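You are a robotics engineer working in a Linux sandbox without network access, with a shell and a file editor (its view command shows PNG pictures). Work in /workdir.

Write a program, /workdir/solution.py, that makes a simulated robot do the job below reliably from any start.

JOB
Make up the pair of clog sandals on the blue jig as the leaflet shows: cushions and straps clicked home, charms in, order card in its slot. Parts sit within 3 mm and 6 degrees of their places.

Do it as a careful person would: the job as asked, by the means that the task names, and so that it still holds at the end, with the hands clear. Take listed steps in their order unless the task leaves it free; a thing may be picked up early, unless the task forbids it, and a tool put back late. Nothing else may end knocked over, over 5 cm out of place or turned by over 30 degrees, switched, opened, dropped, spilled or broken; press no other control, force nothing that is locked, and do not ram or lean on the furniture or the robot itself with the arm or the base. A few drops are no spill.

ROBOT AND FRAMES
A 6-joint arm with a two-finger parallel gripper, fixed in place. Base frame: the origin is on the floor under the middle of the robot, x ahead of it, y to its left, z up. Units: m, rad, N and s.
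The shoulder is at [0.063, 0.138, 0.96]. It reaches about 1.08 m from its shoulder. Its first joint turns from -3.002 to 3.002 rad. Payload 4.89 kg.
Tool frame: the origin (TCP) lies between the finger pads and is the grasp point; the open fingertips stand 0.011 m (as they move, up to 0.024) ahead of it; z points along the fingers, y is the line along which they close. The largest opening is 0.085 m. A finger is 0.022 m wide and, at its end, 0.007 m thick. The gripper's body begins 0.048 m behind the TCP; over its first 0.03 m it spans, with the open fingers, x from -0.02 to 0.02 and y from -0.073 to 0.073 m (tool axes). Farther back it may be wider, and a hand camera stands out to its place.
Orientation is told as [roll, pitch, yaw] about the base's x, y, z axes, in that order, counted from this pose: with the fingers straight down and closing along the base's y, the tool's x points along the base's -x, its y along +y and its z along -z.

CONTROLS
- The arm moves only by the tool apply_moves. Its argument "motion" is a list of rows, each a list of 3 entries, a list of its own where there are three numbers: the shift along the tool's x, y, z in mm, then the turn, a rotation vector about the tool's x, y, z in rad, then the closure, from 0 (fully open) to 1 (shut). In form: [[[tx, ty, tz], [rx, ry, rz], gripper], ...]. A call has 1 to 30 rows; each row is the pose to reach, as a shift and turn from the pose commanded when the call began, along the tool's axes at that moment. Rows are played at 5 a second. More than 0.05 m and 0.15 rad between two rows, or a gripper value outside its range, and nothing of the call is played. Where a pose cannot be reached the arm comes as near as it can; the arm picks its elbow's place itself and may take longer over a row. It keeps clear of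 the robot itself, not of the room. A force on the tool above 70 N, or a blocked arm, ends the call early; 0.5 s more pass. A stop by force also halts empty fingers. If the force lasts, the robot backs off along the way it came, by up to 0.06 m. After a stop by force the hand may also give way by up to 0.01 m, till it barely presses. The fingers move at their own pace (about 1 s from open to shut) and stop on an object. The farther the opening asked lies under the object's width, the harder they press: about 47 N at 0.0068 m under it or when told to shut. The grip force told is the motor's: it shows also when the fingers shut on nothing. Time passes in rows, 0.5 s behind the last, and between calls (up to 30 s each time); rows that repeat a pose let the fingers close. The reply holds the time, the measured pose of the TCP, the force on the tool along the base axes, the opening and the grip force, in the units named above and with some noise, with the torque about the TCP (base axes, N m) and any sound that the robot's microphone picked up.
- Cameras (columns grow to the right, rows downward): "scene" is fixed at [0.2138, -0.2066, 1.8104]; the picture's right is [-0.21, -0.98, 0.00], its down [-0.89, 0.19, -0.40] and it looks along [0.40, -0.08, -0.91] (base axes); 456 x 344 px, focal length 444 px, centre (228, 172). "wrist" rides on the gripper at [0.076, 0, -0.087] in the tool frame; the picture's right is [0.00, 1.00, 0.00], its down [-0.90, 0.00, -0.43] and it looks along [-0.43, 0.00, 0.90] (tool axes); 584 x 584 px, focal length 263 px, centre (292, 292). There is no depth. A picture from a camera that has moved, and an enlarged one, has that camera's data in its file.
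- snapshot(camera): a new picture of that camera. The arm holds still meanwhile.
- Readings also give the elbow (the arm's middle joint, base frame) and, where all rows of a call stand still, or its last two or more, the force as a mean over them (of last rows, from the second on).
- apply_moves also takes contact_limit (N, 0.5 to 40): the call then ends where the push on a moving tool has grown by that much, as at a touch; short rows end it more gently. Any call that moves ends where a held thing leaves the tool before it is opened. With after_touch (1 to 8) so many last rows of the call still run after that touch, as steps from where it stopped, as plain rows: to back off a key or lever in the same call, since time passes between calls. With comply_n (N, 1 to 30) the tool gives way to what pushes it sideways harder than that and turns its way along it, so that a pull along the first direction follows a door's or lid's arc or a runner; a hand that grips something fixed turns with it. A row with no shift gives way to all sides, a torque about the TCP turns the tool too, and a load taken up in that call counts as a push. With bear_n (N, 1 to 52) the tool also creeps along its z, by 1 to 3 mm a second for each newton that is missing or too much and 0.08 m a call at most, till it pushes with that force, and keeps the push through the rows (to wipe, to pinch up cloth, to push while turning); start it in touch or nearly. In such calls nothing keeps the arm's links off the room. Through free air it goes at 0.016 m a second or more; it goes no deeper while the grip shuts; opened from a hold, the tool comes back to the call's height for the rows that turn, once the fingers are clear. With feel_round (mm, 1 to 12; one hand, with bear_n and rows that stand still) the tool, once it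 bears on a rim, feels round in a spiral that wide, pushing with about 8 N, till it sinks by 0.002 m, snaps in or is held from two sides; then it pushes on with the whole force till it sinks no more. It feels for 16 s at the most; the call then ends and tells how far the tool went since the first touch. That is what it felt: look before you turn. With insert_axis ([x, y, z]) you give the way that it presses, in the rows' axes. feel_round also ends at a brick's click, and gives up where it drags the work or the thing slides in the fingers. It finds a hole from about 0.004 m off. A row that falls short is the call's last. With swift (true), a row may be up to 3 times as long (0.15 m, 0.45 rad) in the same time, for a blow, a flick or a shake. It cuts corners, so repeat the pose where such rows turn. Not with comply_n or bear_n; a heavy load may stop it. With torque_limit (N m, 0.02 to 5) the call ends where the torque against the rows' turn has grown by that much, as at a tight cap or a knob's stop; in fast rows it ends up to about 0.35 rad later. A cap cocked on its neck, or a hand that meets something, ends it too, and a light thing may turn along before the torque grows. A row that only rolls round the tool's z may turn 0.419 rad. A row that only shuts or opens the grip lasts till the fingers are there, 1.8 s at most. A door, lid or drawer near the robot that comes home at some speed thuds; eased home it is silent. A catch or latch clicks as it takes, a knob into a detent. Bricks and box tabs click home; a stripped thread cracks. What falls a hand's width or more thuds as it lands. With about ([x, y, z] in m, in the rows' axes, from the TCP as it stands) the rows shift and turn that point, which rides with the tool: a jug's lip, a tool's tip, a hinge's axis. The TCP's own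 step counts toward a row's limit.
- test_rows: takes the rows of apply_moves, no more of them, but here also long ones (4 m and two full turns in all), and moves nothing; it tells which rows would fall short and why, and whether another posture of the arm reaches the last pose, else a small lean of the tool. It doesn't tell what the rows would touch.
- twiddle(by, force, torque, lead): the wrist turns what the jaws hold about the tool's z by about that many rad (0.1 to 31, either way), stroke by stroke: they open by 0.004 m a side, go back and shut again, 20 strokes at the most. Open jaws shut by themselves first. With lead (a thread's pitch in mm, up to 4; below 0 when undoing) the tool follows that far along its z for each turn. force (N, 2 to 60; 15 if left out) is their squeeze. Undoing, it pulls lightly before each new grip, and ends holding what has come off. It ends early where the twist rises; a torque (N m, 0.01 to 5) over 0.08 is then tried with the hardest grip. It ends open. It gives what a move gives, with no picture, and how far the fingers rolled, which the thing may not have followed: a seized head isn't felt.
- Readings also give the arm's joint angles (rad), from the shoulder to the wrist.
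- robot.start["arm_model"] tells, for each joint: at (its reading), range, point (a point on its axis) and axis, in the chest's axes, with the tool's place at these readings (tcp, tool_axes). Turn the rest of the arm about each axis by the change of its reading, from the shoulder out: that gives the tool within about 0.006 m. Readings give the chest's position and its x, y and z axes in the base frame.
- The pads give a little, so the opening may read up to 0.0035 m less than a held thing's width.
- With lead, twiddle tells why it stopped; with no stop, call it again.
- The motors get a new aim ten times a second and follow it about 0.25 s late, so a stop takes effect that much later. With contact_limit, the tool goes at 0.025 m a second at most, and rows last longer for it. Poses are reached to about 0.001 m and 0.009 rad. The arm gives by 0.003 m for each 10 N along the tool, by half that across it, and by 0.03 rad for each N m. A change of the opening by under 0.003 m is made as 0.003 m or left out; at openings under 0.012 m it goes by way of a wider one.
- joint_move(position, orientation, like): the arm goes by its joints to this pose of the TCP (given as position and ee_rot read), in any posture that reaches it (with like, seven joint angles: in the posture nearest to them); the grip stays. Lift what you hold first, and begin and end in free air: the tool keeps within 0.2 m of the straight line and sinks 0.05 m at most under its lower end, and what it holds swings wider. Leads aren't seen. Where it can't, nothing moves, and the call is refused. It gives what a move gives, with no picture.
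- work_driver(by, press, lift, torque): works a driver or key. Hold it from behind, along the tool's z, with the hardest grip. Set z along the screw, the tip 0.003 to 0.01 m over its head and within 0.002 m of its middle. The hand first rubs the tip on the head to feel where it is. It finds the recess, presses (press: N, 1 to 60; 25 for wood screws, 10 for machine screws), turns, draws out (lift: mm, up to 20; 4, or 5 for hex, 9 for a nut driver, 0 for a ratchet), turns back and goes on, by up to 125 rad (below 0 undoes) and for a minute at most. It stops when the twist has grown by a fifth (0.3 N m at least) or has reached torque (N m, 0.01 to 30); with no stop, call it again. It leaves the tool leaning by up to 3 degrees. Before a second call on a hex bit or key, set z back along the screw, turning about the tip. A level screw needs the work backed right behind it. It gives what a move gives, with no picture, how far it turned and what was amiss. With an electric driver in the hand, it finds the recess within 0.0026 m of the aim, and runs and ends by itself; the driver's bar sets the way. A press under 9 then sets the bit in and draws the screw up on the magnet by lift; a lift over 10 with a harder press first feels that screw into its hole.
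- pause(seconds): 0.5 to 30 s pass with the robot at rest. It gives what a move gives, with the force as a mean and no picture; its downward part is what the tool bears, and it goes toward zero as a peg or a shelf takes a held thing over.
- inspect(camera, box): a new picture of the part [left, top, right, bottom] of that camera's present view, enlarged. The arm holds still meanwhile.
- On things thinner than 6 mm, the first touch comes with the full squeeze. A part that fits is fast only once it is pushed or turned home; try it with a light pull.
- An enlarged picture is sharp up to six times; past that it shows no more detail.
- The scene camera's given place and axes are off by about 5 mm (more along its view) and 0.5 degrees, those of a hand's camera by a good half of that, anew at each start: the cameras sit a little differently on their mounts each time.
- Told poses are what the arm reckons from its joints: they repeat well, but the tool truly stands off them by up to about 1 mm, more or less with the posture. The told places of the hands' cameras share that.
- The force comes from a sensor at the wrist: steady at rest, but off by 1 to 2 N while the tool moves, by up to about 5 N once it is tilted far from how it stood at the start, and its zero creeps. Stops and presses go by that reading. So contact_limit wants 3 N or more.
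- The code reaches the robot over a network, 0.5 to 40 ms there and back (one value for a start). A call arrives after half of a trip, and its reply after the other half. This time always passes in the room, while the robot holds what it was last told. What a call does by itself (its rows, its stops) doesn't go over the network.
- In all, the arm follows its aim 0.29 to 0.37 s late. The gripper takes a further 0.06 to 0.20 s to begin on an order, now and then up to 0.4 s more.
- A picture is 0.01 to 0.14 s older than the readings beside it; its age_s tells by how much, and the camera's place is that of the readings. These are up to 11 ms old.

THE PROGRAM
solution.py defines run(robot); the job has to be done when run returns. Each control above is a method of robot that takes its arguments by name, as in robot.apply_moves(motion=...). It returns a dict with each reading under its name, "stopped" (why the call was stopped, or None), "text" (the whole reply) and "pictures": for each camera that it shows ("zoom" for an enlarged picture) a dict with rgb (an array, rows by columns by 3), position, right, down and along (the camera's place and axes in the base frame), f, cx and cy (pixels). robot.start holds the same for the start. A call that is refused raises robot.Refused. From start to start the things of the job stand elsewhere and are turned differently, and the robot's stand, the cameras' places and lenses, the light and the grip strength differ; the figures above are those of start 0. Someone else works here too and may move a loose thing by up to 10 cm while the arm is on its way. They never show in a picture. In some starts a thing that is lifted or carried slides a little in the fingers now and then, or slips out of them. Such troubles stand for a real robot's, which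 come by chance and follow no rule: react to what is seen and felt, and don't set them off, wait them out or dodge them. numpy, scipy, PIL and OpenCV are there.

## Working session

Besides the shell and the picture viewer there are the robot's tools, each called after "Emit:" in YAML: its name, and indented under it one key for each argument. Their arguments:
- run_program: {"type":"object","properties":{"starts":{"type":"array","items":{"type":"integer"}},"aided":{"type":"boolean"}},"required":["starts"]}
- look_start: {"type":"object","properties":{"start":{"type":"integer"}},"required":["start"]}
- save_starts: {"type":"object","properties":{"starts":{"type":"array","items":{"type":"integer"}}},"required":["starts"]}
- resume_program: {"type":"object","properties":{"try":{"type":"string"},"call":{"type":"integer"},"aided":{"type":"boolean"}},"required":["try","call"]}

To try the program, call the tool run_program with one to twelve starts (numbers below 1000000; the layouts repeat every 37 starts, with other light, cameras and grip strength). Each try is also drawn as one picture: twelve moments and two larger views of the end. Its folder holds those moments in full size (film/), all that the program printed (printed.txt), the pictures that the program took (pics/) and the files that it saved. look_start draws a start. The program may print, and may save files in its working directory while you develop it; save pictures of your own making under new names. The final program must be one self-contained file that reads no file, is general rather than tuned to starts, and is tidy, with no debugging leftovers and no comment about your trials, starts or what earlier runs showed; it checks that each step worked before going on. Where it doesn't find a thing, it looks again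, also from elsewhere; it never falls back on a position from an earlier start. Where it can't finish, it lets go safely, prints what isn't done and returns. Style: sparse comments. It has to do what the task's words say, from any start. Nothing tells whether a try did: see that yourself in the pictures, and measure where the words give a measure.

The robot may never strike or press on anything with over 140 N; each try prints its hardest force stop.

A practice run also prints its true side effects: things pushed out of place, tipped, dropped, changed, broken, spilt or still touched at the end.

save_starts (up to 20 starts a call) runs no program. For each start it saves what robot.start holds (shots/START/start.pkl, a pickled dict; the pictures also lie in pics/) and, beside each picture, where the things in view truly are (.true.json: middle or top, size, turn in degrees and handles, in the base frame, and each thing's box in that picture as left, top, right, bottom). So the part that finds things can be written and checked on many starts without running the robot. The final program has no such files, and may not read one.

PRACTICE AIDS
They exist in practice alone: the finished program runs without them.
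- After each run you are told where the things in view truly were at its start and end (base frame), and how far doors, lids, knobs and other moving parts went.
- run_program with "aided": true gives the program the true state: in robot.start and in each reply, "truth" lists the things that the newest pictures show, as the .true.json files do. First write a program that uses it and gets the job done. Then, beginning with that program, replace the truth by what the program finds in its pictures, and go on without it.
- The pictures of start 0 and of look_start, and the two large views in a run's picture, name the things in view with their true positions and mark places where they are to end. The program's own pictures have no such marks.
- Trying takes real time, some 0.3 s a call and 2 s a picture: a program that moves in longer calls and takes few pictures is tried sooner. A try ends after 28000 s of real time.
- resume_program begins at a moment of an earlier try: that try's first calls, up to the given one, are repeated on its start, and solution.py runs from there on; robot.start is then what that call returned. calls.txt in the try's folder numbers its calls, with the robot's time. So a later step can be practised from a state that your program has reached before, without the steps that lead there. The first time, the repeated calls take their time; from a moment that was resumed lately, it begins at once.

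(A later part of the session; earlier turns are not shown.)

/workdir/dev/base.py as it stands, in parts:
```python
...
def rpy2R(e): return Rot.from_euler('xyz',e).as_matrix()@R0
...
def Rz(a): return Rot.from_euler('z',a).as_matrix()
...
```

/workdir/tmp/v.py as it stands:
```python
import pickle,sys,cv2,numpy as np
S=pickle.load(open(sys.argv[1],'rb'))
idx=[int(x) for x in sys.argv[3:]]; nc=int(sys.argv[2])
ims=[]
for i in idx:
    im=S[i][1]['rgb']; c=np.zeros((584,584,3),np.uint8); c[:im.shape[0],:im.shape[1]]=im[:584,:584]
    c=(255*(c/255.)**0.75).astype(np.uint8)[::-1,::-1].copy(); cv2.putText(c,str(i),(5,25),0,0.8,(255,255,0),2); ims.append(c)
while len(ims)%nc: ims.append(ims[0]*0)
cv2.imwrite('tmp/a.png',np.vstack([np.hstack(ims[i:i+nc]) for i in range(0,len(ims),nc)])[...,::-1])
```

View /workdir/tmp/b.png

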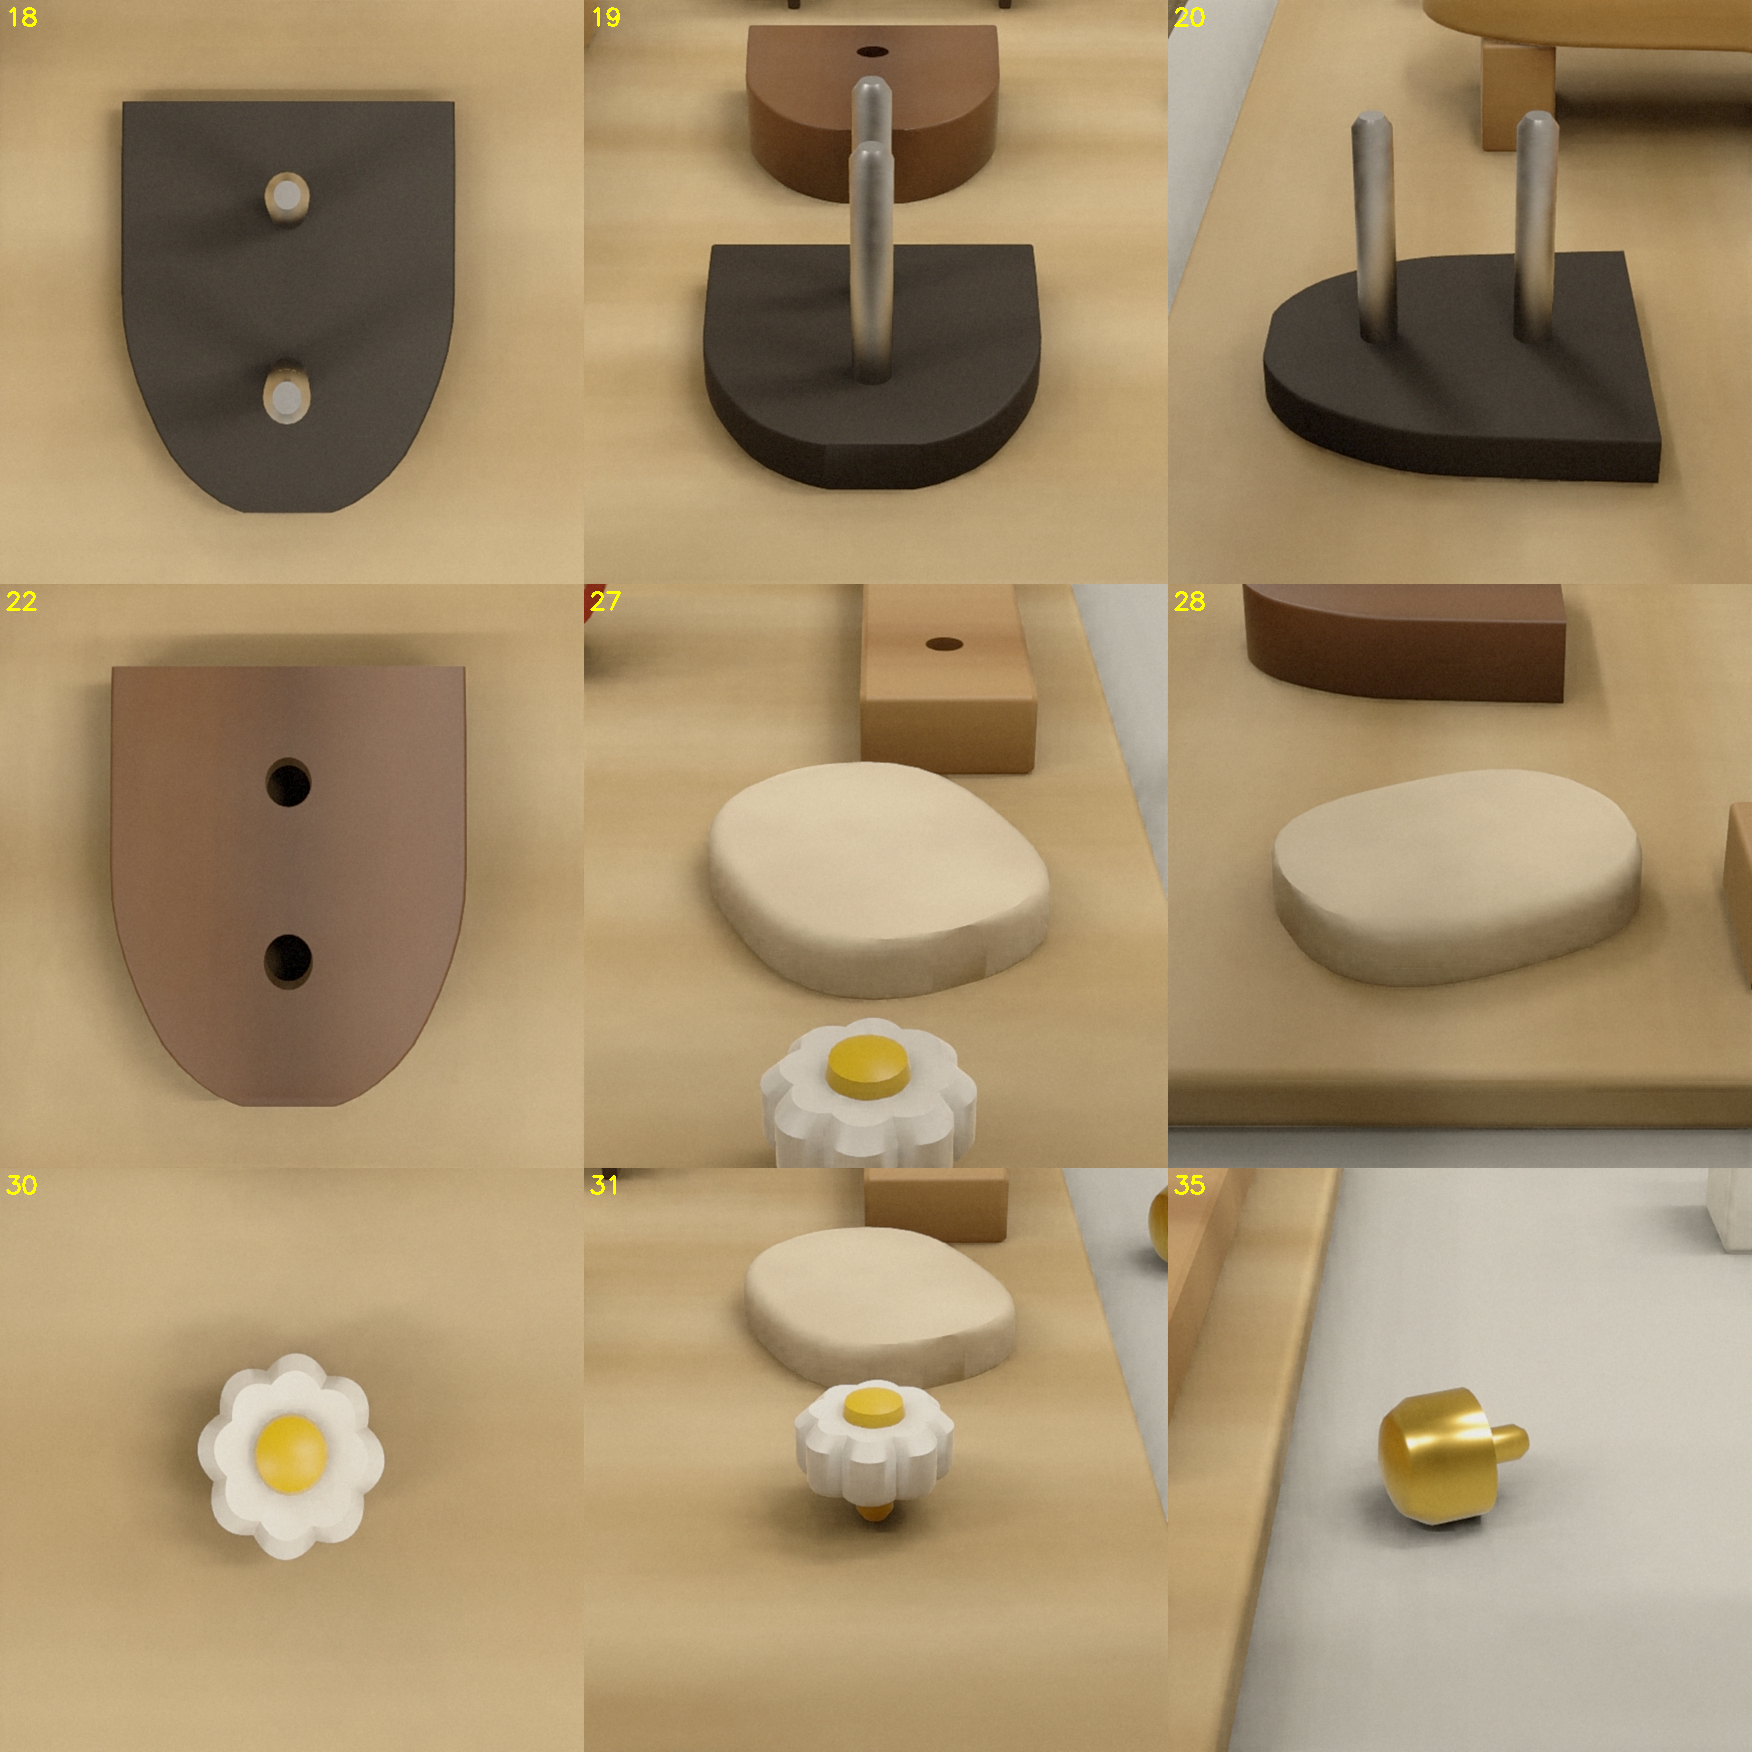

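View /workdir/tmp/a.png

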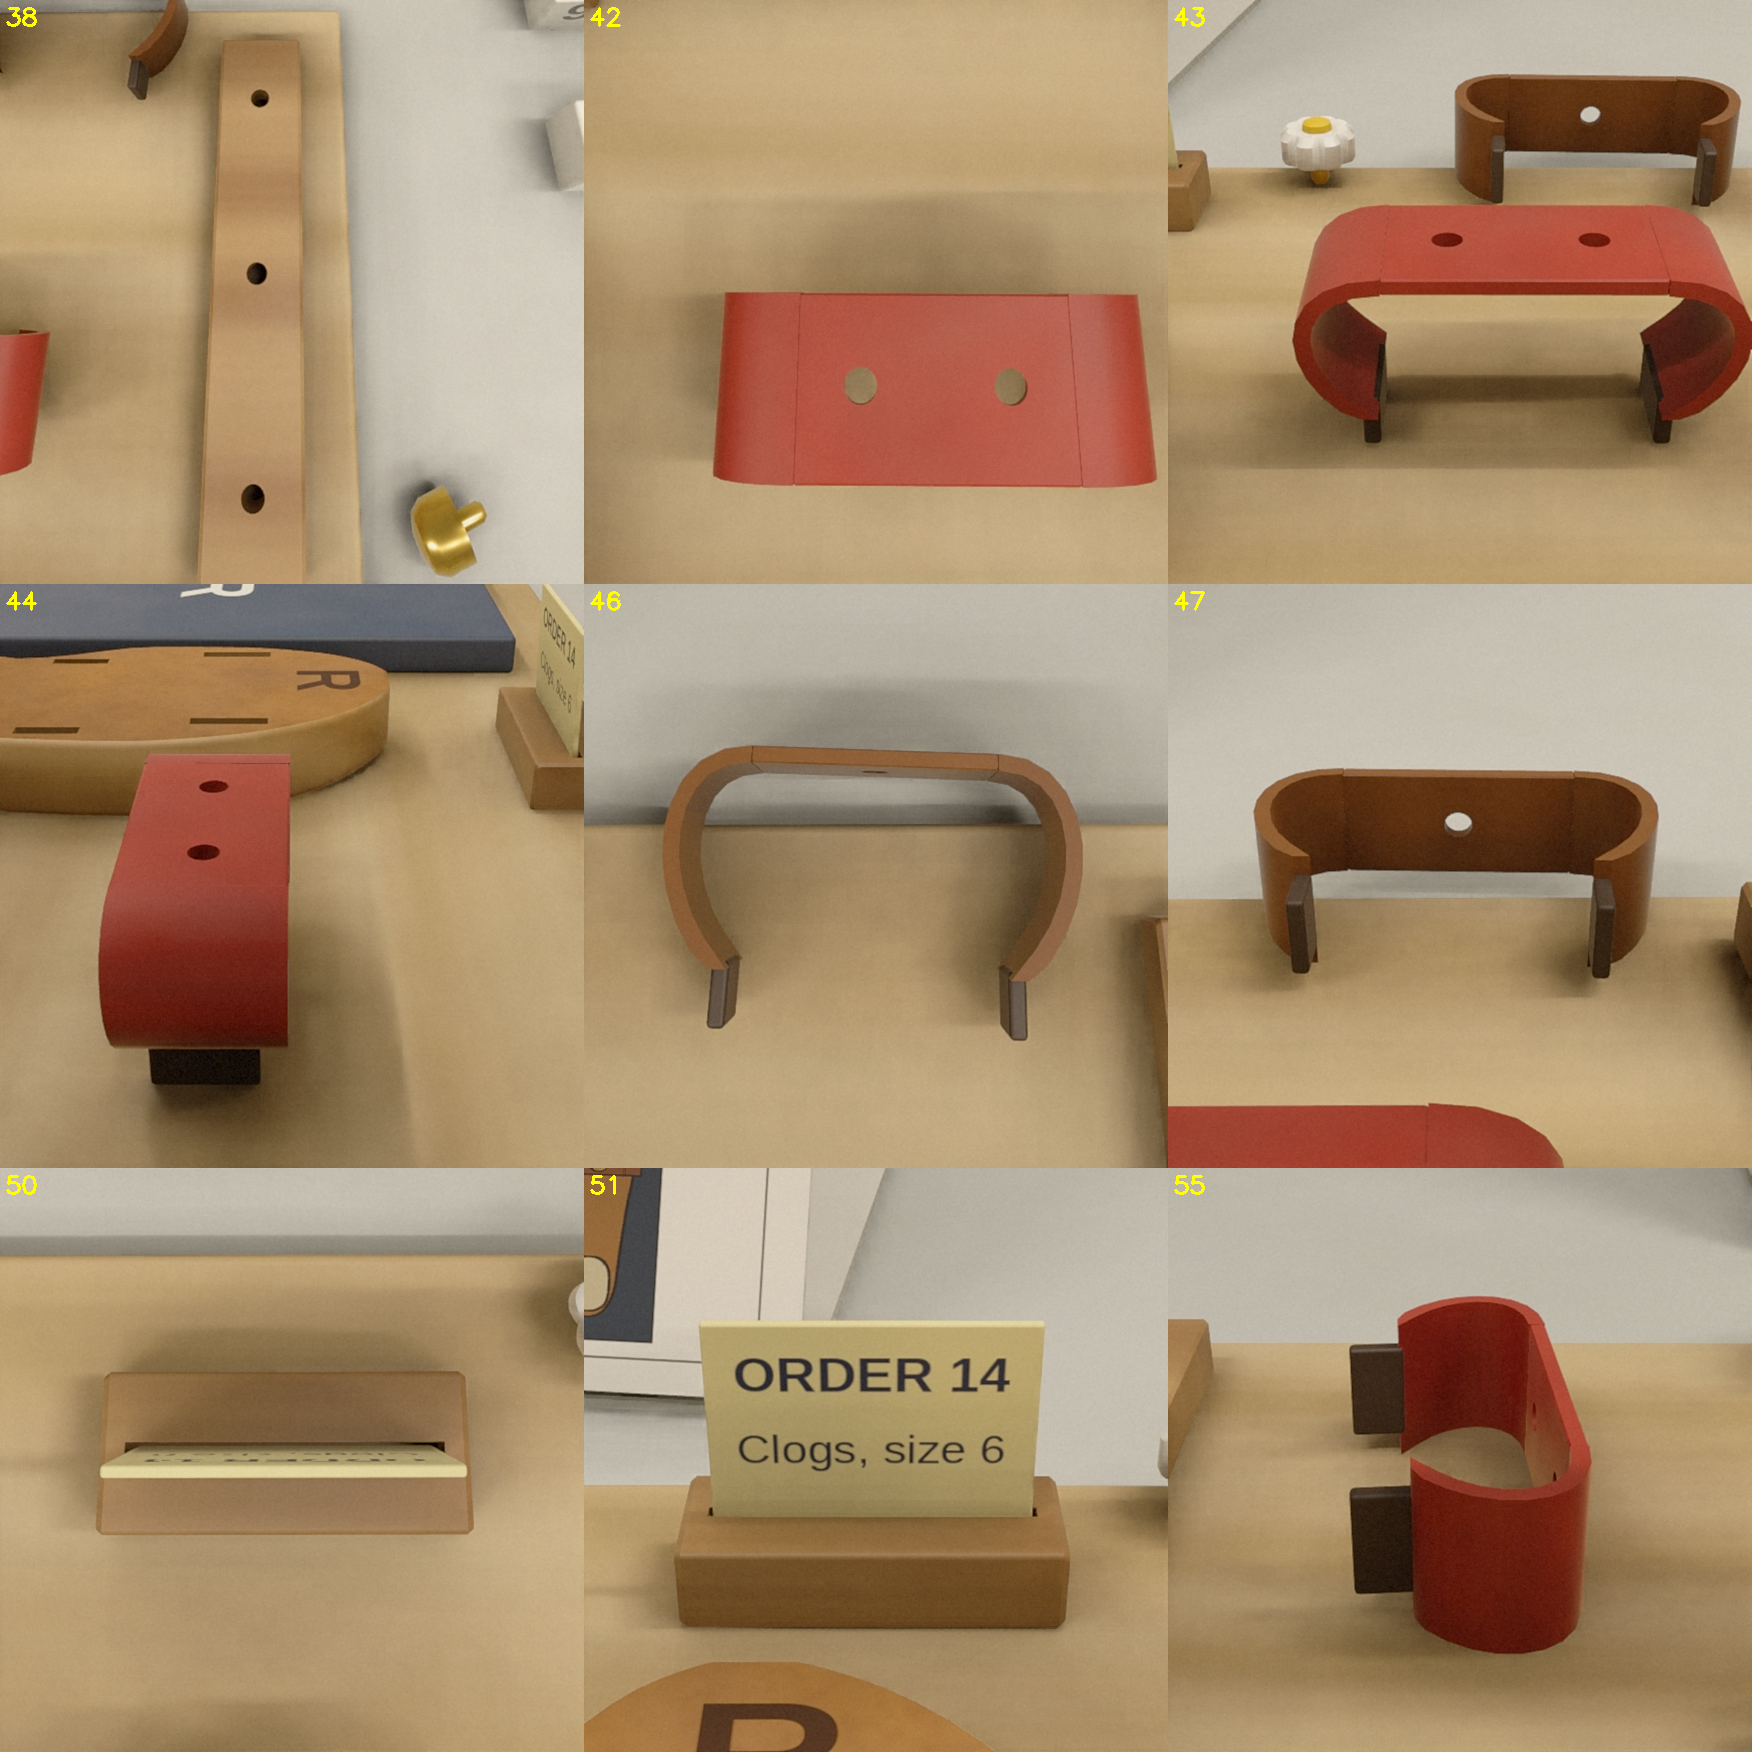

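```bash
cd /workdir
cat > tmp/bp.py <<'E'
import sys; sys.path.insert(0,'dev')
from base import *
import json
S=pickle.load(open('runs/006_start0/shots.pkl','rb'))
W=Rz(-np.pi/4); J=np.array([0.615,-0.269,0])
def ray(c,uv):
    return c['along']+c['right']*(uv[0]-c['cx'])/c['f']+c['down']*(uv[1]-c['cy'])/c['f']
def bp(c,uv,z):
    d=ray(c,uv); return W.T@(c['position']+d*(z-c['position'][2])/d[2]-J)*1000
def fl(i,uv): 
    h,w=S[i][1]['rgb'].shape[:2]; return (584-uv[0]%584,584-uv[1]%584)
def tri(*obs):
    A=np.zeros((3,3));b=np.zeros(3)
    for i,uv in obs:
        c=S[i][1]; d=ray(c,fl(i,uv)); d/=np.linalg.norm(d); M=np.eye(3)-np.outer(d,d); A+=M; b+=M@c['position']
    return np.round(W.T@(np.linalg.solve(A,b)-J)*1000,1)
if __name__=='__main__':
    c={k:np.array(v) for k,v in json.load(open('runs/003_start0/pics/002_wrist.json')).items()}
    for uv in[(179,121),(406,121),(371,352),(213,352),(209,140),(270,140),(272,206),(217,206),(315,140),(375,140),(271,341),(314,341)]: print(uv,np.round(bp(c,uv,.761),1))
    print('board',bp(c,(100,89),.749),bp(c,(100,361),.749),'table',bp(c,(100,55),.74))
    print('pocket',tri((8,(116,413)),(10,(699,323))),tri((8,(531,414)),(10,(1119,323))),tri((8,(146,387)),(10,(727,308))),tri((8,(505,388)),(10,(1090,308))),tri((8,(163,13)),(10,(757,107))))
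    print('slot',[np.round(bp(S[9][1],fl(9,uv),.775),1) for uv in[(1272,83),(1637,102),(1225,180),(1686,180),(1233,16)]])
    print('pins',tri((18,(287,195)),(19,(872,80)),(20,(1537,116))),tri((18,(287,398)),(19,(872,147)),(20,(1372,117))),'corner',tri((18,(455,101)),(19,(1033,245)),(20,(1662,440))))
    print('sole',tri((14,(291,1103)),(15,(874,964)),(16,(1286,857))),tri((15,(874,1016)),(16,(1231,857))),'slots',tri((14,(231,719)),(15,(818,821)),(16,(1605,857))),tri((14,(338,717)),(15,(919,821)),(16,(1635,921))),tri((14,(239,817)),(15,(824,863)),(16,(1509,864))),tri((14,(356,816)),(15,(939,863)),(16,(1521,931))))
    print('block',tri((15,(949,1118)),(16,(1217,961))),np.round(bp(S[15][1],fl(15,(826,1118)),.749)),np.round(bp(S[16][1],fl(16,(1252,962)),.749)))
    print('rack',[np.round(bp(S[38][1],fl(38,uv),.761),1) for uv in[(260,98),(257,273),(253,498),(222,41),(299,41)]],tri((38,(253,498)),(27,(944,644))),np.round(bp(S[27][1],fl(27,(861,772)),.749),1),np.round(bp(S[27][1],fl(27,(1035,772)),.749),1))
    print('toe',tri((42,(861,385)),(43,(1447,240)),(44,(213,786))),tri((42,(1011,386)),(43,(1594,240)),(44,(203,852))))
    print('holder',tri((50,(97,1533)),(51,(675,1556))),tri((50,(473,1533)),(51,(1069,1556))),tri((50,(105,1372)),(51,(692,1477))),'card',tri((50,(101,1477)),(51,(699,1325))),tri((50,(467,1477)),(51,(1045,1325))))
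E
python3 tmp/bp.py
```

```text
(179, 121) [-120.9 -116.7  761. ]
(406, 121) [-120.3  120.8  761. ]
(371, 352) [178.9 121.3 761. ]
(213, 352) [ 177.3 -120.   761. ]
(209, 140) [-103.6  -87.8  761. ]
(270, 140) [-103.4  -22.4  761. ]
(272, 206) [-35.5 -22.6 761. ]
(217, 206) [-35.8 -87.6 761. ]
(315, 140) [-103.3   26.   761. ]
(375, 140) [-103.1   90.5  761. ]
(271, 341) [157.6 -30.9 761. ]
(314, 341) [158.   33.4 761. ]
board [-150.83294378 -197.54194946  749.        ] [ 203.25420894 -307.88526187  749.        ] table [-180.93434727 -194.04982095  740.        ]
pocket [-103.4  -22.   768.2] [-103.5  -87.   767.7] [-99.8 -26.2 768.2] [-99.9 -83.1 767.7] [-40.4 -26.1 768.9]
slot [array([165.6,  27.7, 775. ]), array([163. , -24.5, 775. ]), array([152.6,  33.3, 775. ]), array([152.7, -30.7, 775. ]), array([175. ,  34.1, 775. ])]
pins [ -88.9 -303.9  794. ] [-112.9 -303.8  793.8] corner [ -71.7 -332.   756.5]
sole [ -66.6 -194.1  788.8] [ -90.8 -194.3  788.8] slots [  82.5 -162.5  770.9] [  83.3 -218.6  770.5] [  34.2 -169.1  770.9] [  34.7 -225.4  770.6]
block [ -96.4 -218.3  750.3] [ -95. -179.  749.] [ -82. -218.  749.]
rack [array([ 170.1, -408.4,  761. ]), array([ 114.2, -408.3,  761. ]), array([  58.5, -408.2,  761. ]), array([ 191.6, -394.2,  761. ]), array([ 191.3, -422.3,  761. ])] [  59.  -408.8  763.2] [  38.9 -395.1  749. ] [  38.6 -423.5  749. ]
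toe [  84.  -297.2  788.6] [  83.9 -324.3  788.5]
holder [ 164.3 -168.7  762.8] [ 164.  -228.4  762.9] [ 188.  -168.6  762.7] card [ 172.8 -173.7  797.3] [ 172.5 -223.6  797.2]
```

```bash
cd /workdir; cat > tmp/cam2.py <<'E'
import sys; sys.path.insert(0,'dev')
from base import *
S=pickle.load(open('runs/006_start0/shots.pkl','rb'))
a=[];b=[]
for n,c,p,R,j in S:
    Rc=np.array([c['right'],c['down'],c['along']]).T
    a.append(R.T@(c['position']-p)*1000); b.append(Rot.from_matrix(R.T@Rc@np.array([[0,1,0],[-np.cos(CT),0,-np.sin(CT)],[-np.sin(CT),0,np.cos(CT)]])).as_rotvec())
print(np.mean(a,0),np.std(a,0),np.mean(b,0),np.std(b,0))
a=[];b=[]
for s in range(20):
    d=pickle.load(open(f'shots/{s}/start.pkl','rb')); c=d['pictures']['wrist']; R=rpy2R(d['ee_rot']); Rc=np.array([c['right'],c['down'],c['along']]).T
    a.append(R.T@(c['position']-d['position'])*1000); b.append(Rot.from_matrix(R.T@Rc@np.array([[0,1,0],[-np.cos(CT),0,-np.sin(CT)],[-np.sin(CT),0,np.cos(CT)]])).as_rotvec())
    if s<4: print(np.array(d['arm_model']['tcp'])+d['chest position']-d['position'], d['arm_model']['at'],d['joint angles'])
print(np.mean(a,0),np.std(a,0),np.mean(b,0),np.std(b,0))
print(c['position'],c['right'],c['f'])
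print(S[20][1]['f'],S[20][1]['cx'],S[20][1]['cy'])
# colour overview
ims=[]
for s in range(20):
    d=pickle.load(open(f'shots/{s}/start.pkl','rb')); ims.append(cv2.resize(d['pictures']['wrist']['rgb'][:420],None,fx=.55,fy=.55,interpolation=cv2.INTER_AREA))
cv2.imwrite('tmp/a.png',np.vstack([np.hstack(ims[i:i+5]) for i in range(0,20,5)])[...,::-1])
E
python3 tmp/cam2.py
```

```text
[ 76.88142969   0.46223547 -85.75319338] [0.57815616 0.4336016  0.37135309] [-0.00061506 -0.0003559   0.00064211] [0.00146236 0.00127286 0.00063667]
[1.e-04 2.e-04 0.e+00] [-0.02339, 0.19059, 0.0, 1.62543, 1.81619, 1.57132, -0.02269] [-0.023, 0.19, 0.0, 1.625, 1.817, 1.571, -0.023]
[ 1.e-04 -1.e-04 -1.e-04] [-0.35657, 0.16022, 0.0, 1.64323, 1.80362, 1.57097, -0.35587] [-0.356, 0.161, 0.0, 1.642, 1.803, 1.571, -0.356]
[-1.e-04  0.e+00  0.e+00] [-1.62909, 0.01815, 0.0, 1.88199, 1.89979, 1.5708, -1.62892] [-1.628, 0.017, 0.0, 1.881, 1.899, 1.571, -1.628]
[ 3.e-04  1.e-04 -2.e-04] [-0.86411, -0.1494, 0.0, 2.07921, 1.93121, 1.57132, -0.86394] [-0.864, -0.15, 0.0, 2.079, 1.93, 1.571, -0.864]
[ 76.2299024   -0.13981508 -85.74482285] [0.64918974 0.6060997  0.17023871] [-3.86023051e-04 -3.93252714e-05  2.59440522e-04] [0.0008053  0.00097166 0.00099884]
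[ 0.3726 -0.1007  1.1466] [2.e-04 1.e+00 4.e-04] 263.3
1423.7 289.3 292.0
```

View /workdir/tmp/a.png

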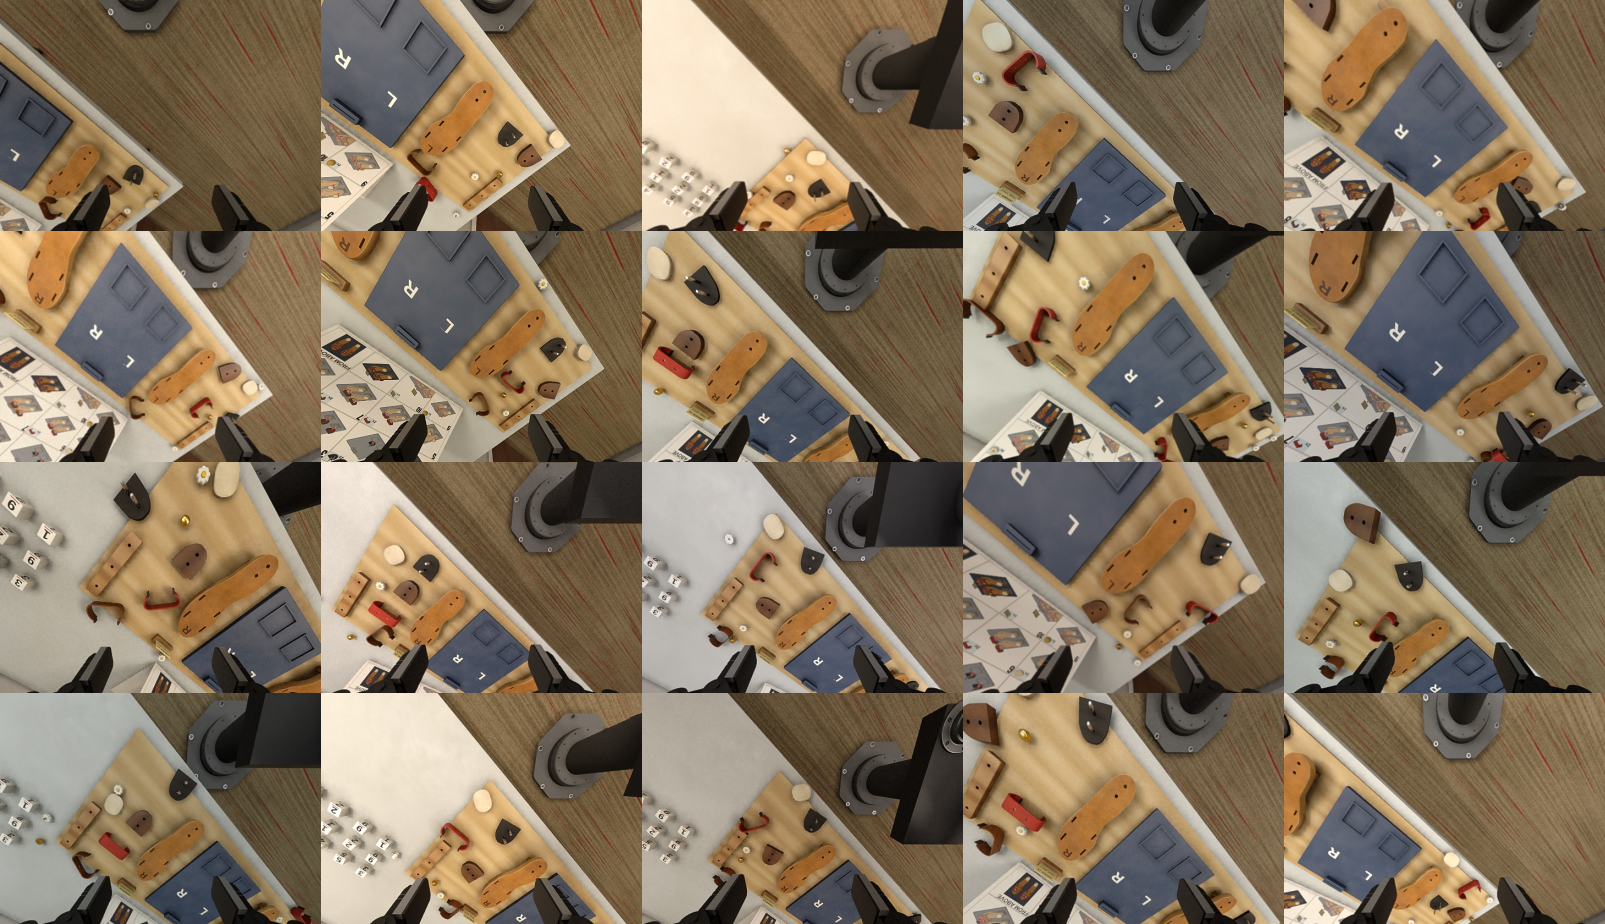

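```bash
cd /workdir; cat > dev/geom.py <<'E'
import numpy as np
import cv2
from scipy.spatial.transform import Rotation

EX, EY, EZ = np.eye(3)


def unit(v):
    v = np.asarray(v, float)
    return v / np.maximum(np.linalg.norm(v, axis=-1, keepdims=True), 1e-12)


def turn(vector):
    return cv2.Rodrigues(np.asarray(vector, float))[0]


def rotvec(R):
    return Rotation.from_matrix(R[:3, :3]).as_rotvec()


def pose(p=(0, 0, 0), R=None):
    T = np.eye(4)
    T[:3, 3] = p
    if R is not None:
        T[:3, :3] = R
    return T


def spin(axis, degrees):
    return pose(R=turn(unit(axis) * np.radians(degrees)))


def inv(T):
    return pose(-T[:3, :3].T @ T[:3, 3], T[:3, :3].T)


def apply(T, points):
    return np.asarray(points, float) @ T[:3, :3].T + T[:3, 3]


def nudge(T, step):
    """Shift T by step[:3] and turn it about its own origin by step[3:], in the outer axes."""
    return pose(T[:3, 3] + step[:3], turn(step[3:]) @ T[:3, :3])


def offset(A, B):
    """The nudge that takes A to B."""
    return np.r_[B[:3, 3] - A[:3, 3], rotvec(B[:3, :3] @ A[:3, :3].T)]


def angle(a, b):
    return np.degrees(np.arccos(np.clip(np.dot(unit(a), unit(b)), -1, 1)))


def level(outline, z):
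    outline = np.asarray(outline, float)
    return np.c_[outline, np.full(len(outline), float(z))]


def circle(r, x=0.0, y=0.0, n=20):
    a = np.arange(n) * 2 * np.pi / n
    return np.c_[x + r * np.cos(a), y + r * np.sin(a)]


def rectangle(x0, x1, y0, y1):
    return np.array([[x0, y0], [x1, y0], [x1, y1], [x0, y1]], float)


class Shape:
    """A triangle mesh with its edges and the outlines of marks and holes on it."""

    def __init__(self):
        self.triangles, self.paints, self.lines = [], [], []

    def loft(self, rings, paint=0):
        rings = np.array(rings, float)
        m, n = rings.shape[:2]
        V = rings.reshape(-1, 3)
        faces = [[i * n + j, i * n + (j + 1) % n, (i + 1) * n + (j + 1) % n, (i + 1) * n + j]
                 for i in range(m - 1) for j in range(n)]
        faces += [list(range(n))[::-1], list(range((m - 1) * n, m * n))]
        areas = [np.cross(V[f], np.roll(V[f], -1, 0)).sum(0) for f in faces]
        sign = np.sign(sum(a @ V[f[0]] for a, f in zip(areas, faces)))
        sides = {}
        for f, area in zip(faces, areas):
            f = f if sign > 0 else f[::-1]
            if len(f) == 4:
                self.triangles += [V[f[:3]], V[[f[0], f[2], f[3]]]]
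            else:
                self.triangles += [np.array([V[f].mean(0), V[a], V[b]]) for a, b in zip(f, f[1:] + f[:1])]
            for a, b in zip(f, f[1:] + f[:1]):
                sides.setdefault((min(a, b), max(a, b)), []).append(unit(area * sign))
        self.paints += [paint] * (len(self.triangles) - len(self.paints))
        for (a, b), (n1, n2) in sides.items():
            self.lines.append(np.r_[V[a], V[b], n1, n2, n1 @ n2 < 0.6, paint])
        return self

    def box(self, x0, x1, y0, y1, z0, z1, paint=0):
        return self.loft([level(rectangle(x0, x1, y0, y1), z) for z in (z0, z1)], paint)

    def lathe(self, profile, x=0.0, y=0.0, n=20, paint=0):
        return self.loft([level(circle(r, x, y, n), z) for r, z in profile], paint)

    def mark(self, ring, normal=EZ, closed=True):
        for a, b in list(zip(ring, np.roll(ring, -1, 0)))[:None if closed else -1]:
            self.lines.append(np.r_[a, b, normal, normal, 2, -1])
        return self

    def done(self):
        self.triangles, self.paints = np.array(self.triangles), np.array(self.paints)
        lines = np.array(self.lines)
        self.a, self.b, self.n1, self.n2 = (lines[:, i:i + 3] for i in (0, 3, 6, 9))
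        self.crease, self.paint = lines[:, 12].astype(int), lines[:, 13].astype(int)
        t = self.triangles
        self.normals = np.cross(t[:, 1] - t[:, 0], t[:, 2] - t[:, 0])
        self.vertices = np.unique(t.reshape(-1, 3).round(3), axis=0)
        self.radius = np.linalg.norm(self.vertices, axis=1).max()
        return self

    def hides(self, eye, points, slack=0.4):
        """Which points this shape hides from the eye, all in the shape's frame."""
        front = np.einsum('ij,ij->i', self.normals, eye - self.triangles[:, 0]) > 0
        t, normals = self.triangles[front] - eye, self.normals[front]
        rays = points - eye
        inside = np.ones((len(points), len(t)), bool)
        for i in range(3):
            inside &= rays @ np.cross(t[:, i], t[:, (i + 1) % 3]).T < 0
        i, j = np.nonzero(inside)
        part = np.einsum('ij,ij->i', normals[j], t[j, 0]) / np.einsum('ij,ij->i', normals[j], rays[i])
        hidden = np.zeros(len(points), bool)
        hidden[i[(part > 0) & ((1 - part) * np.linalg.norm(rays[i], axis=1) > slack)]] = True
        return hidden


class View:
    """A picture with its camera: T takes camera axes (right, down, along) to the outer frame."""

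    def __init__(self, picture, T):
        self.T, self.rgb = T, np.asarray(picture['rgb'])
        self.f, self.centre = picture['f'], np.array([picture['cx'], picture['cy']]) - 0.5
        self.tone = np.log(cv2.GaussianBlur(self.rgb.astype(np.float32), (0, 0), 0.9) + 14)
        self.blockers = []

    def project(self, points):
        q = (np.asarray(points, float) - self.T[:3, 3]) @ self.T[:3, :3]
        return q[..., :2] / np.maximum(q[..., 2:], 1e-3) * self.f + self.centre

    def rays(self, pixels):
        q = (np.asarray(pixels, float) - self.centre) / self.f
        return unit(np.concatenate([q, np.ones_like(q[..., :1])], -1) @ self.T[:3, :3].T)

    def on_plane(self, pixels, z):
        rays = self.rays(pixels)
        return self.T[:3, 3] + rays * ((z - self.T[2, 3]) / np.minimum(rays[..., 2:], -1e-3))

    def contains(self, pixels, border=2):
        size = np.array(self.rgb.shape[1::-1])
        return ((pixels > border) & (pixels < size - 1 - border)).all(-1)

    def scale(self, point):
        """Pixels for each millimetre at that point."""
        return self.f / max((point - self.T[:3, 3]) @ self.T[:3, 2], 1.0)


def sample(image, pixels):
    pixels = pixels.astype(np.float32)
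    return cv2.remap(image, pixels[..., 0], pixels[..., 1], cv2.INTER_LINEAR, borderMode=cv2.BORDER_REPLICATE)


def edge_points(shape, T, view, count=260, creases=True):
    """Visible points on the shape's edges: edge numbers, places along them, and kinds (0 outline, 1 crease, 2 mark)."""
    eye = apply(inv(T), view.T[:3, 3])
    sight = unit(eye - shape.a)
    f1, f2 = (np.einsum('ij,ij->i', n, sight) for n in (shape.n1, shape.n2))
    kind = np.where((f1 > 0) != (f2 > 0), 0, -1)
    kind[(shape.crease == 1) & (f1 > 0.1) & (f2 > 0.1) & creases] = 1
    kind[(shape.crease == 2) & (f1 > 0.25)] = 2
    k = np.nonzero(kind >= 0)[0]
    length = np.linalg.norm(view.project(apply(T, shape.a[k])) - view.project(apply(T, shape.b[k])), axis=1)
    length = np.minimum(length, 1500) * np.array([1, 0.6, 1.5])[kind[k]]
    ends = np.cumsum(length)
    at = (np.arange(count) + 0.5) / count * ends[-1]
    i = np.searchsorted(ends, at)
    part = 1 - (ends[i] - at) / length[i]
    k = k[i]
    points = shape.a[k] + part[:, None] * (shape.b[k] - shape.a[k])
    outer = apply(T, points)
    keep = view.contains(view.project(outer)) & ~shape.hides(eye, points)
    for other, To in view.blockers:
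        keep &= ~other.hides(apply(inv(To), view.T[:3, 3]), apply(inv(To), outer))
    return k[keep], part[keep], kind[k[keep]]


def edge_frame(shape, T, view, k, part):
    """Places, pixels and outward picture normals of edge points."""
    along = shape.b[k] - shape.a[k]
    points = apply(T, shape.a[k] + part[:, None] * along)
    pixels = view.project(points)
    tangent = unit(view.project(points + 0.1 * unit(along) @ T[:3, :3].T) - pixels)
    normal = np.c_[-tangent[:, 1], tangent[:, 0]]
    out = view.project(points + 0.1 * (shape.n1[k] + shape.n2[k]) @ T[:3, :3].T) - pixels
    return points, pixels, normal * np.where((normal * out).sum(1) < 0, -1, 1)[:, None]


def find_edges(view, pixels, normal, reach):
    """For each point, how far along its normal the likeliest edge lies, and its contrast."""
    n = int(np.ceil(reach)) + 2
    steps = np.arange(-n, n + 1.0)
    line = pixels[:, None] + steps[:, None] * normal[:, None]
    side = np.c_[-normal[:, 1], normal[:, 0]][:, None] * 1.5
    tone = sum(sample(view.tone, line + s * side) for s in (-1, 0, 1)) / 3
    change = tone[:, 2:] - tone[:, :-2]
    grey = change.mean(2, keepdims=True)
    slope = np.sqrt(grey[..., 0] ** 2 + 2 * ((change - grey) ** 2).sum(2))
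    left, mid, right = slope[:, :-2], slope[:, 1:-1], slope[:, 2:]
    steps = steps[2:-2]
    score = np.where((mid >= left) & (mid > right), mid / (mid + 0.15), 0) * np.exp(-0.7 * (steps / reach) ** 2)
    i, j = np.arange(len(pixels)), score.argmax(1)
    bend = np.minimum(left[i, j] - 2 * mid[i, j] + right[i, j], -1e-9)
    return steps[j] + np.clip(0.5 * (left[i, j] - right[i, j]) / bend, -0.5, 0.5), mid[i, j] * (score[i, j] > 0)
E
cat > dev/mfit.py <<'E'
import sys,pickle; sys.path.insert(0,'/workdir/dev')
from geom import *
from scipy.optimize import least_squares
def told(c): return pose(np.array(c['position'])*1000,Rotation.from_matrix(np.array([c['right'],c['down'],c['along']]).T).as_matrix())
def step6(x): return pose(x[:3],turn(np.array(x[3:6])/100))
def mfit(build,par,free,obs,poses,cam=np.zeros(6),fitcam=False,reaches=(2,1.2,.7,.5,.4),jitter=0.3,flat=True,count=500,creases=True,verbose=True):
    """obs: list of (pic, pose index). per-view jitter (mm) lets each camera shift a bit"""
    par=dict(par); poses=[p.copy() for p in poses]; cam=np.array(cam,float); jit=np.zeros((len(obs),3))
    views=[View(c,told(c)) for c,_ in obs]; T0=[v.T for v in views]
    def setv(cam,jit):
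        for v,t,j in zip(views,T0,jit): v.T=pose(j)@t@step6(cam)
    for reach in reaches:
        sh=build(par); setv(cam,jit); M=[]
        for v,(c,pi) in zip(views,obs):
            k,part,kind=edge_points(sh,poses[pi],v,count,creases)
            if len(k)==0: M.append(None); continue
            P,px,n=edge_frame(sh,poses[pi],v,k,part); sc=v.scale(P.mean(0))
            d,g=find_edges(v,px,n,max(2,reach*sc)); ok=g>0.03
            M.append((k[ok],part[ok],(px+d[:,None]*n)[ok],n[ok],max(0.5,reach*sc/5),np.sqrt(g/(g+.1))[ok],sc))
        cache={}
        def unpack(x):
            p=dict(par); p.update({f:par[f]+x[i] for i,f in enumerate(free)}); o=len(free)
            ps=[nudge(T,np.r_[x[o+6*i:o+6*i+3],x[o+6*i+3:o+6*i+6]/100]) for i,T in enumerate(poses)]; o+=6*len(poses)
            return p,ps,cam+x[o:o+6]*fitcam,jit+x[o+6:].reshape(-1,3)
        def res(x,raw=False):
            p,ps,c,j=unpack(x); key=tuple(x[:len(free)])
            if key not in cache: cache[key]=build(p)
            s=cache[key]; setv(c,j); r=[]
            for v,(_,pi),m in zip(views,obs,M):
                if m is None: continue
                k,part,t,n,sig,w,sc=m
                e=((v.project(apply(ps[pi],s.a[k]+part[:,None]*(s.b[k]-s.a[k])))-t)*n).sum(1)
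                r.append(e/sc if raw else w*np.sign(e)*np.sqrt(np.log1p((e/sig)**2)))
            if raw: return r
            r+= [j.ravel()/jitter*3, x[:-len(obs)*3]*0.3]
            if flat: r+=[np.cross(T[:3,:3][np.abs(T[2,:3]).argmax()*0+2],np.eye(3)[np.abs(T[2,:3]).argmax()])*2e4 for T in ps]
            return np.concatenate(r)
        x=least_squares(res,np.zeros(len(free)+6*len(poses)+6+3*len(obs)),max_nfev=8,diff_step=None).x
        r=res(x,True); par,poses,cam,jit=unpack(x)
    setv(cam,jit)
    if verbose:
        print('med resid mm',np.round([np.median(abs(e)) for e in r],3),'jit',np.round(np.linalg.norm(jit,axis=1),2))
        print({k:round(float(par[k]),2) for k in free}); print('cam',np.round(cam,3).tolist())
        for T in poses: print('pose',np.round(T[:3,3],2),np.round(np.degrees(rotvec(T)),2))
    return par,poses,cam,views
def overlay(sh,T,v,im=None,count=500):
    im=(255*(v.rgb/255.)**.75).astype(np.uint8) if im is None else im
    k,part,kind=edge_points(sh,T,v,count)
    if len(k):
        P,px,n=edge_frame(sh,T,v,k,part)
        for p,kk in zip(px,kind): cv2.circle(im,tuple(np.int32(np.round(p*16))),14,[(0,255,0),(0,200,255),(255,0,255)][kk],-1,cv2.LINE_AA,4)
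    return im
def sheet(ims,nc=3,size=584,name='/workdir/tmp/a.png'):
    out=[]
    for im in ims:
        c=np.zeros((584,584,3),np.uint8); c[:im.shape[0],:im.shape[1]]=im[:584,:584]; out.append(cv2.resize(c,(size,size),interpolation=cv2.INTER_AREA))
    while len(out)%nc: out.append(out[0]*0)
    cv2.imwrite(name,np.vstack([np.hstack(out[i:i+nc]) for i in range(0,len(out),nc)])[...,::-1])
def ortho(v,T,x0,x1,y0,y1,z,res):
    X,Y=np.meshgrid(np.arange(x1,x0,-1/res),np.arange(y1,y0,-1/res),indexing='ij')
    return sample(v.rgb,v.project(apply(T,np.stack([X,Y,X*0+z],-1))))
E
cat > tmp/fjig.py <<'E'
import sys; sys.path.insert(0,'dev')
from mfit import *
S=pickle.load(open('runs/006_start0/shots.pkl','rb'))
def jig(p):
    s=Shape().box(-p['L'],p['L'],-p['W'],p['W'],0,p['H'])
    for y in(-p['py'],p['py']):
        x0,x1,w,t=p['px0'],p['px1'],p['pw'],p['t']
        s.box(x0-t,x1+t,y-w-t,y-w,p['H'],p['rim']).box(x0-t,x1+t,y+w,y+w+t,p['H'],p['rim']).box(x0-t,x0,y-w,y+w,p['H'],p['rim']).box(x1,x1+t,y-w,y+w,p['H'],p['rim'])
    s.box(p['sx']-p['bl'],p['sx']+p['bl'],-p['bw'],p['bw'],p['H'],p['sh'])
    s.mark(level(rectangle(p['sx']-p['st'],p['sx']+p['st'],-p['sw'],p['sw']),p['sh']))
    return s.done()
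par=dict(L=150,W=120,H=15,py=56,px0=-129,px1=-69,pw=28.7,t=4,rim=19,sx=135,bl=12,bw=32,sh=29,st=1.5,sw=26)
T=pose([615,-269,749])@spin(EZ,-45)@pose([29,1.5,0])
obs=[(S[i][1],0) for i in range(14) if i!=3]
par,ps,cam,V=mfit(jig,par,list(par),obs,[T],fitcam=True,reaches=(4,3,2,1.2,.7,.5,.4),jitter=0.5)
pickle.dump((par,ps[0],cam),open('tmp/jig.pkl','wb'))
sh=jig(par)
sheet([overlay(sh,ps[0],V[i],count=1500) for i in(0,7,8,9,10)]+[ortho(V[0],ps[0],20,93,-75,-2,15,4).repeat(2,0).repeat(2,1)])
E
time python3 tmp/fjig.py
```

```text
med resid mm [0.232 0.276 0.317 0.251 0.296 0.173 0.223 0.059 0.02  0.17  0.114 0.114
 0.075] jit [0.36 0.38 0.28 0.24 0.49 0.49 0.54 0.31 0.11 0.39 0.64 0.67 0.25]
{'L': 148.88, 'W': 118.9, 'H': 10.63, 'py': 56.59, 'px0': -129.22, 'px1': -67.91, 'pw': 29.62, 't': 2.87, 'rim': 13.06, 'sx': 135.1, 'bl': 10.48, 'bw': 31.42, 'sh': 24.61, 'st': 1.29, 'sw': 24.84}
cam [-0.681, -1.158, 3.98, 0.065, 0.227, -0.267]
pose [ 636.63 -288.6   749.72] [  0.    -0.   -44.94]
real	0m10.437s
user	0m15.975s
sys	0m0.347s
```

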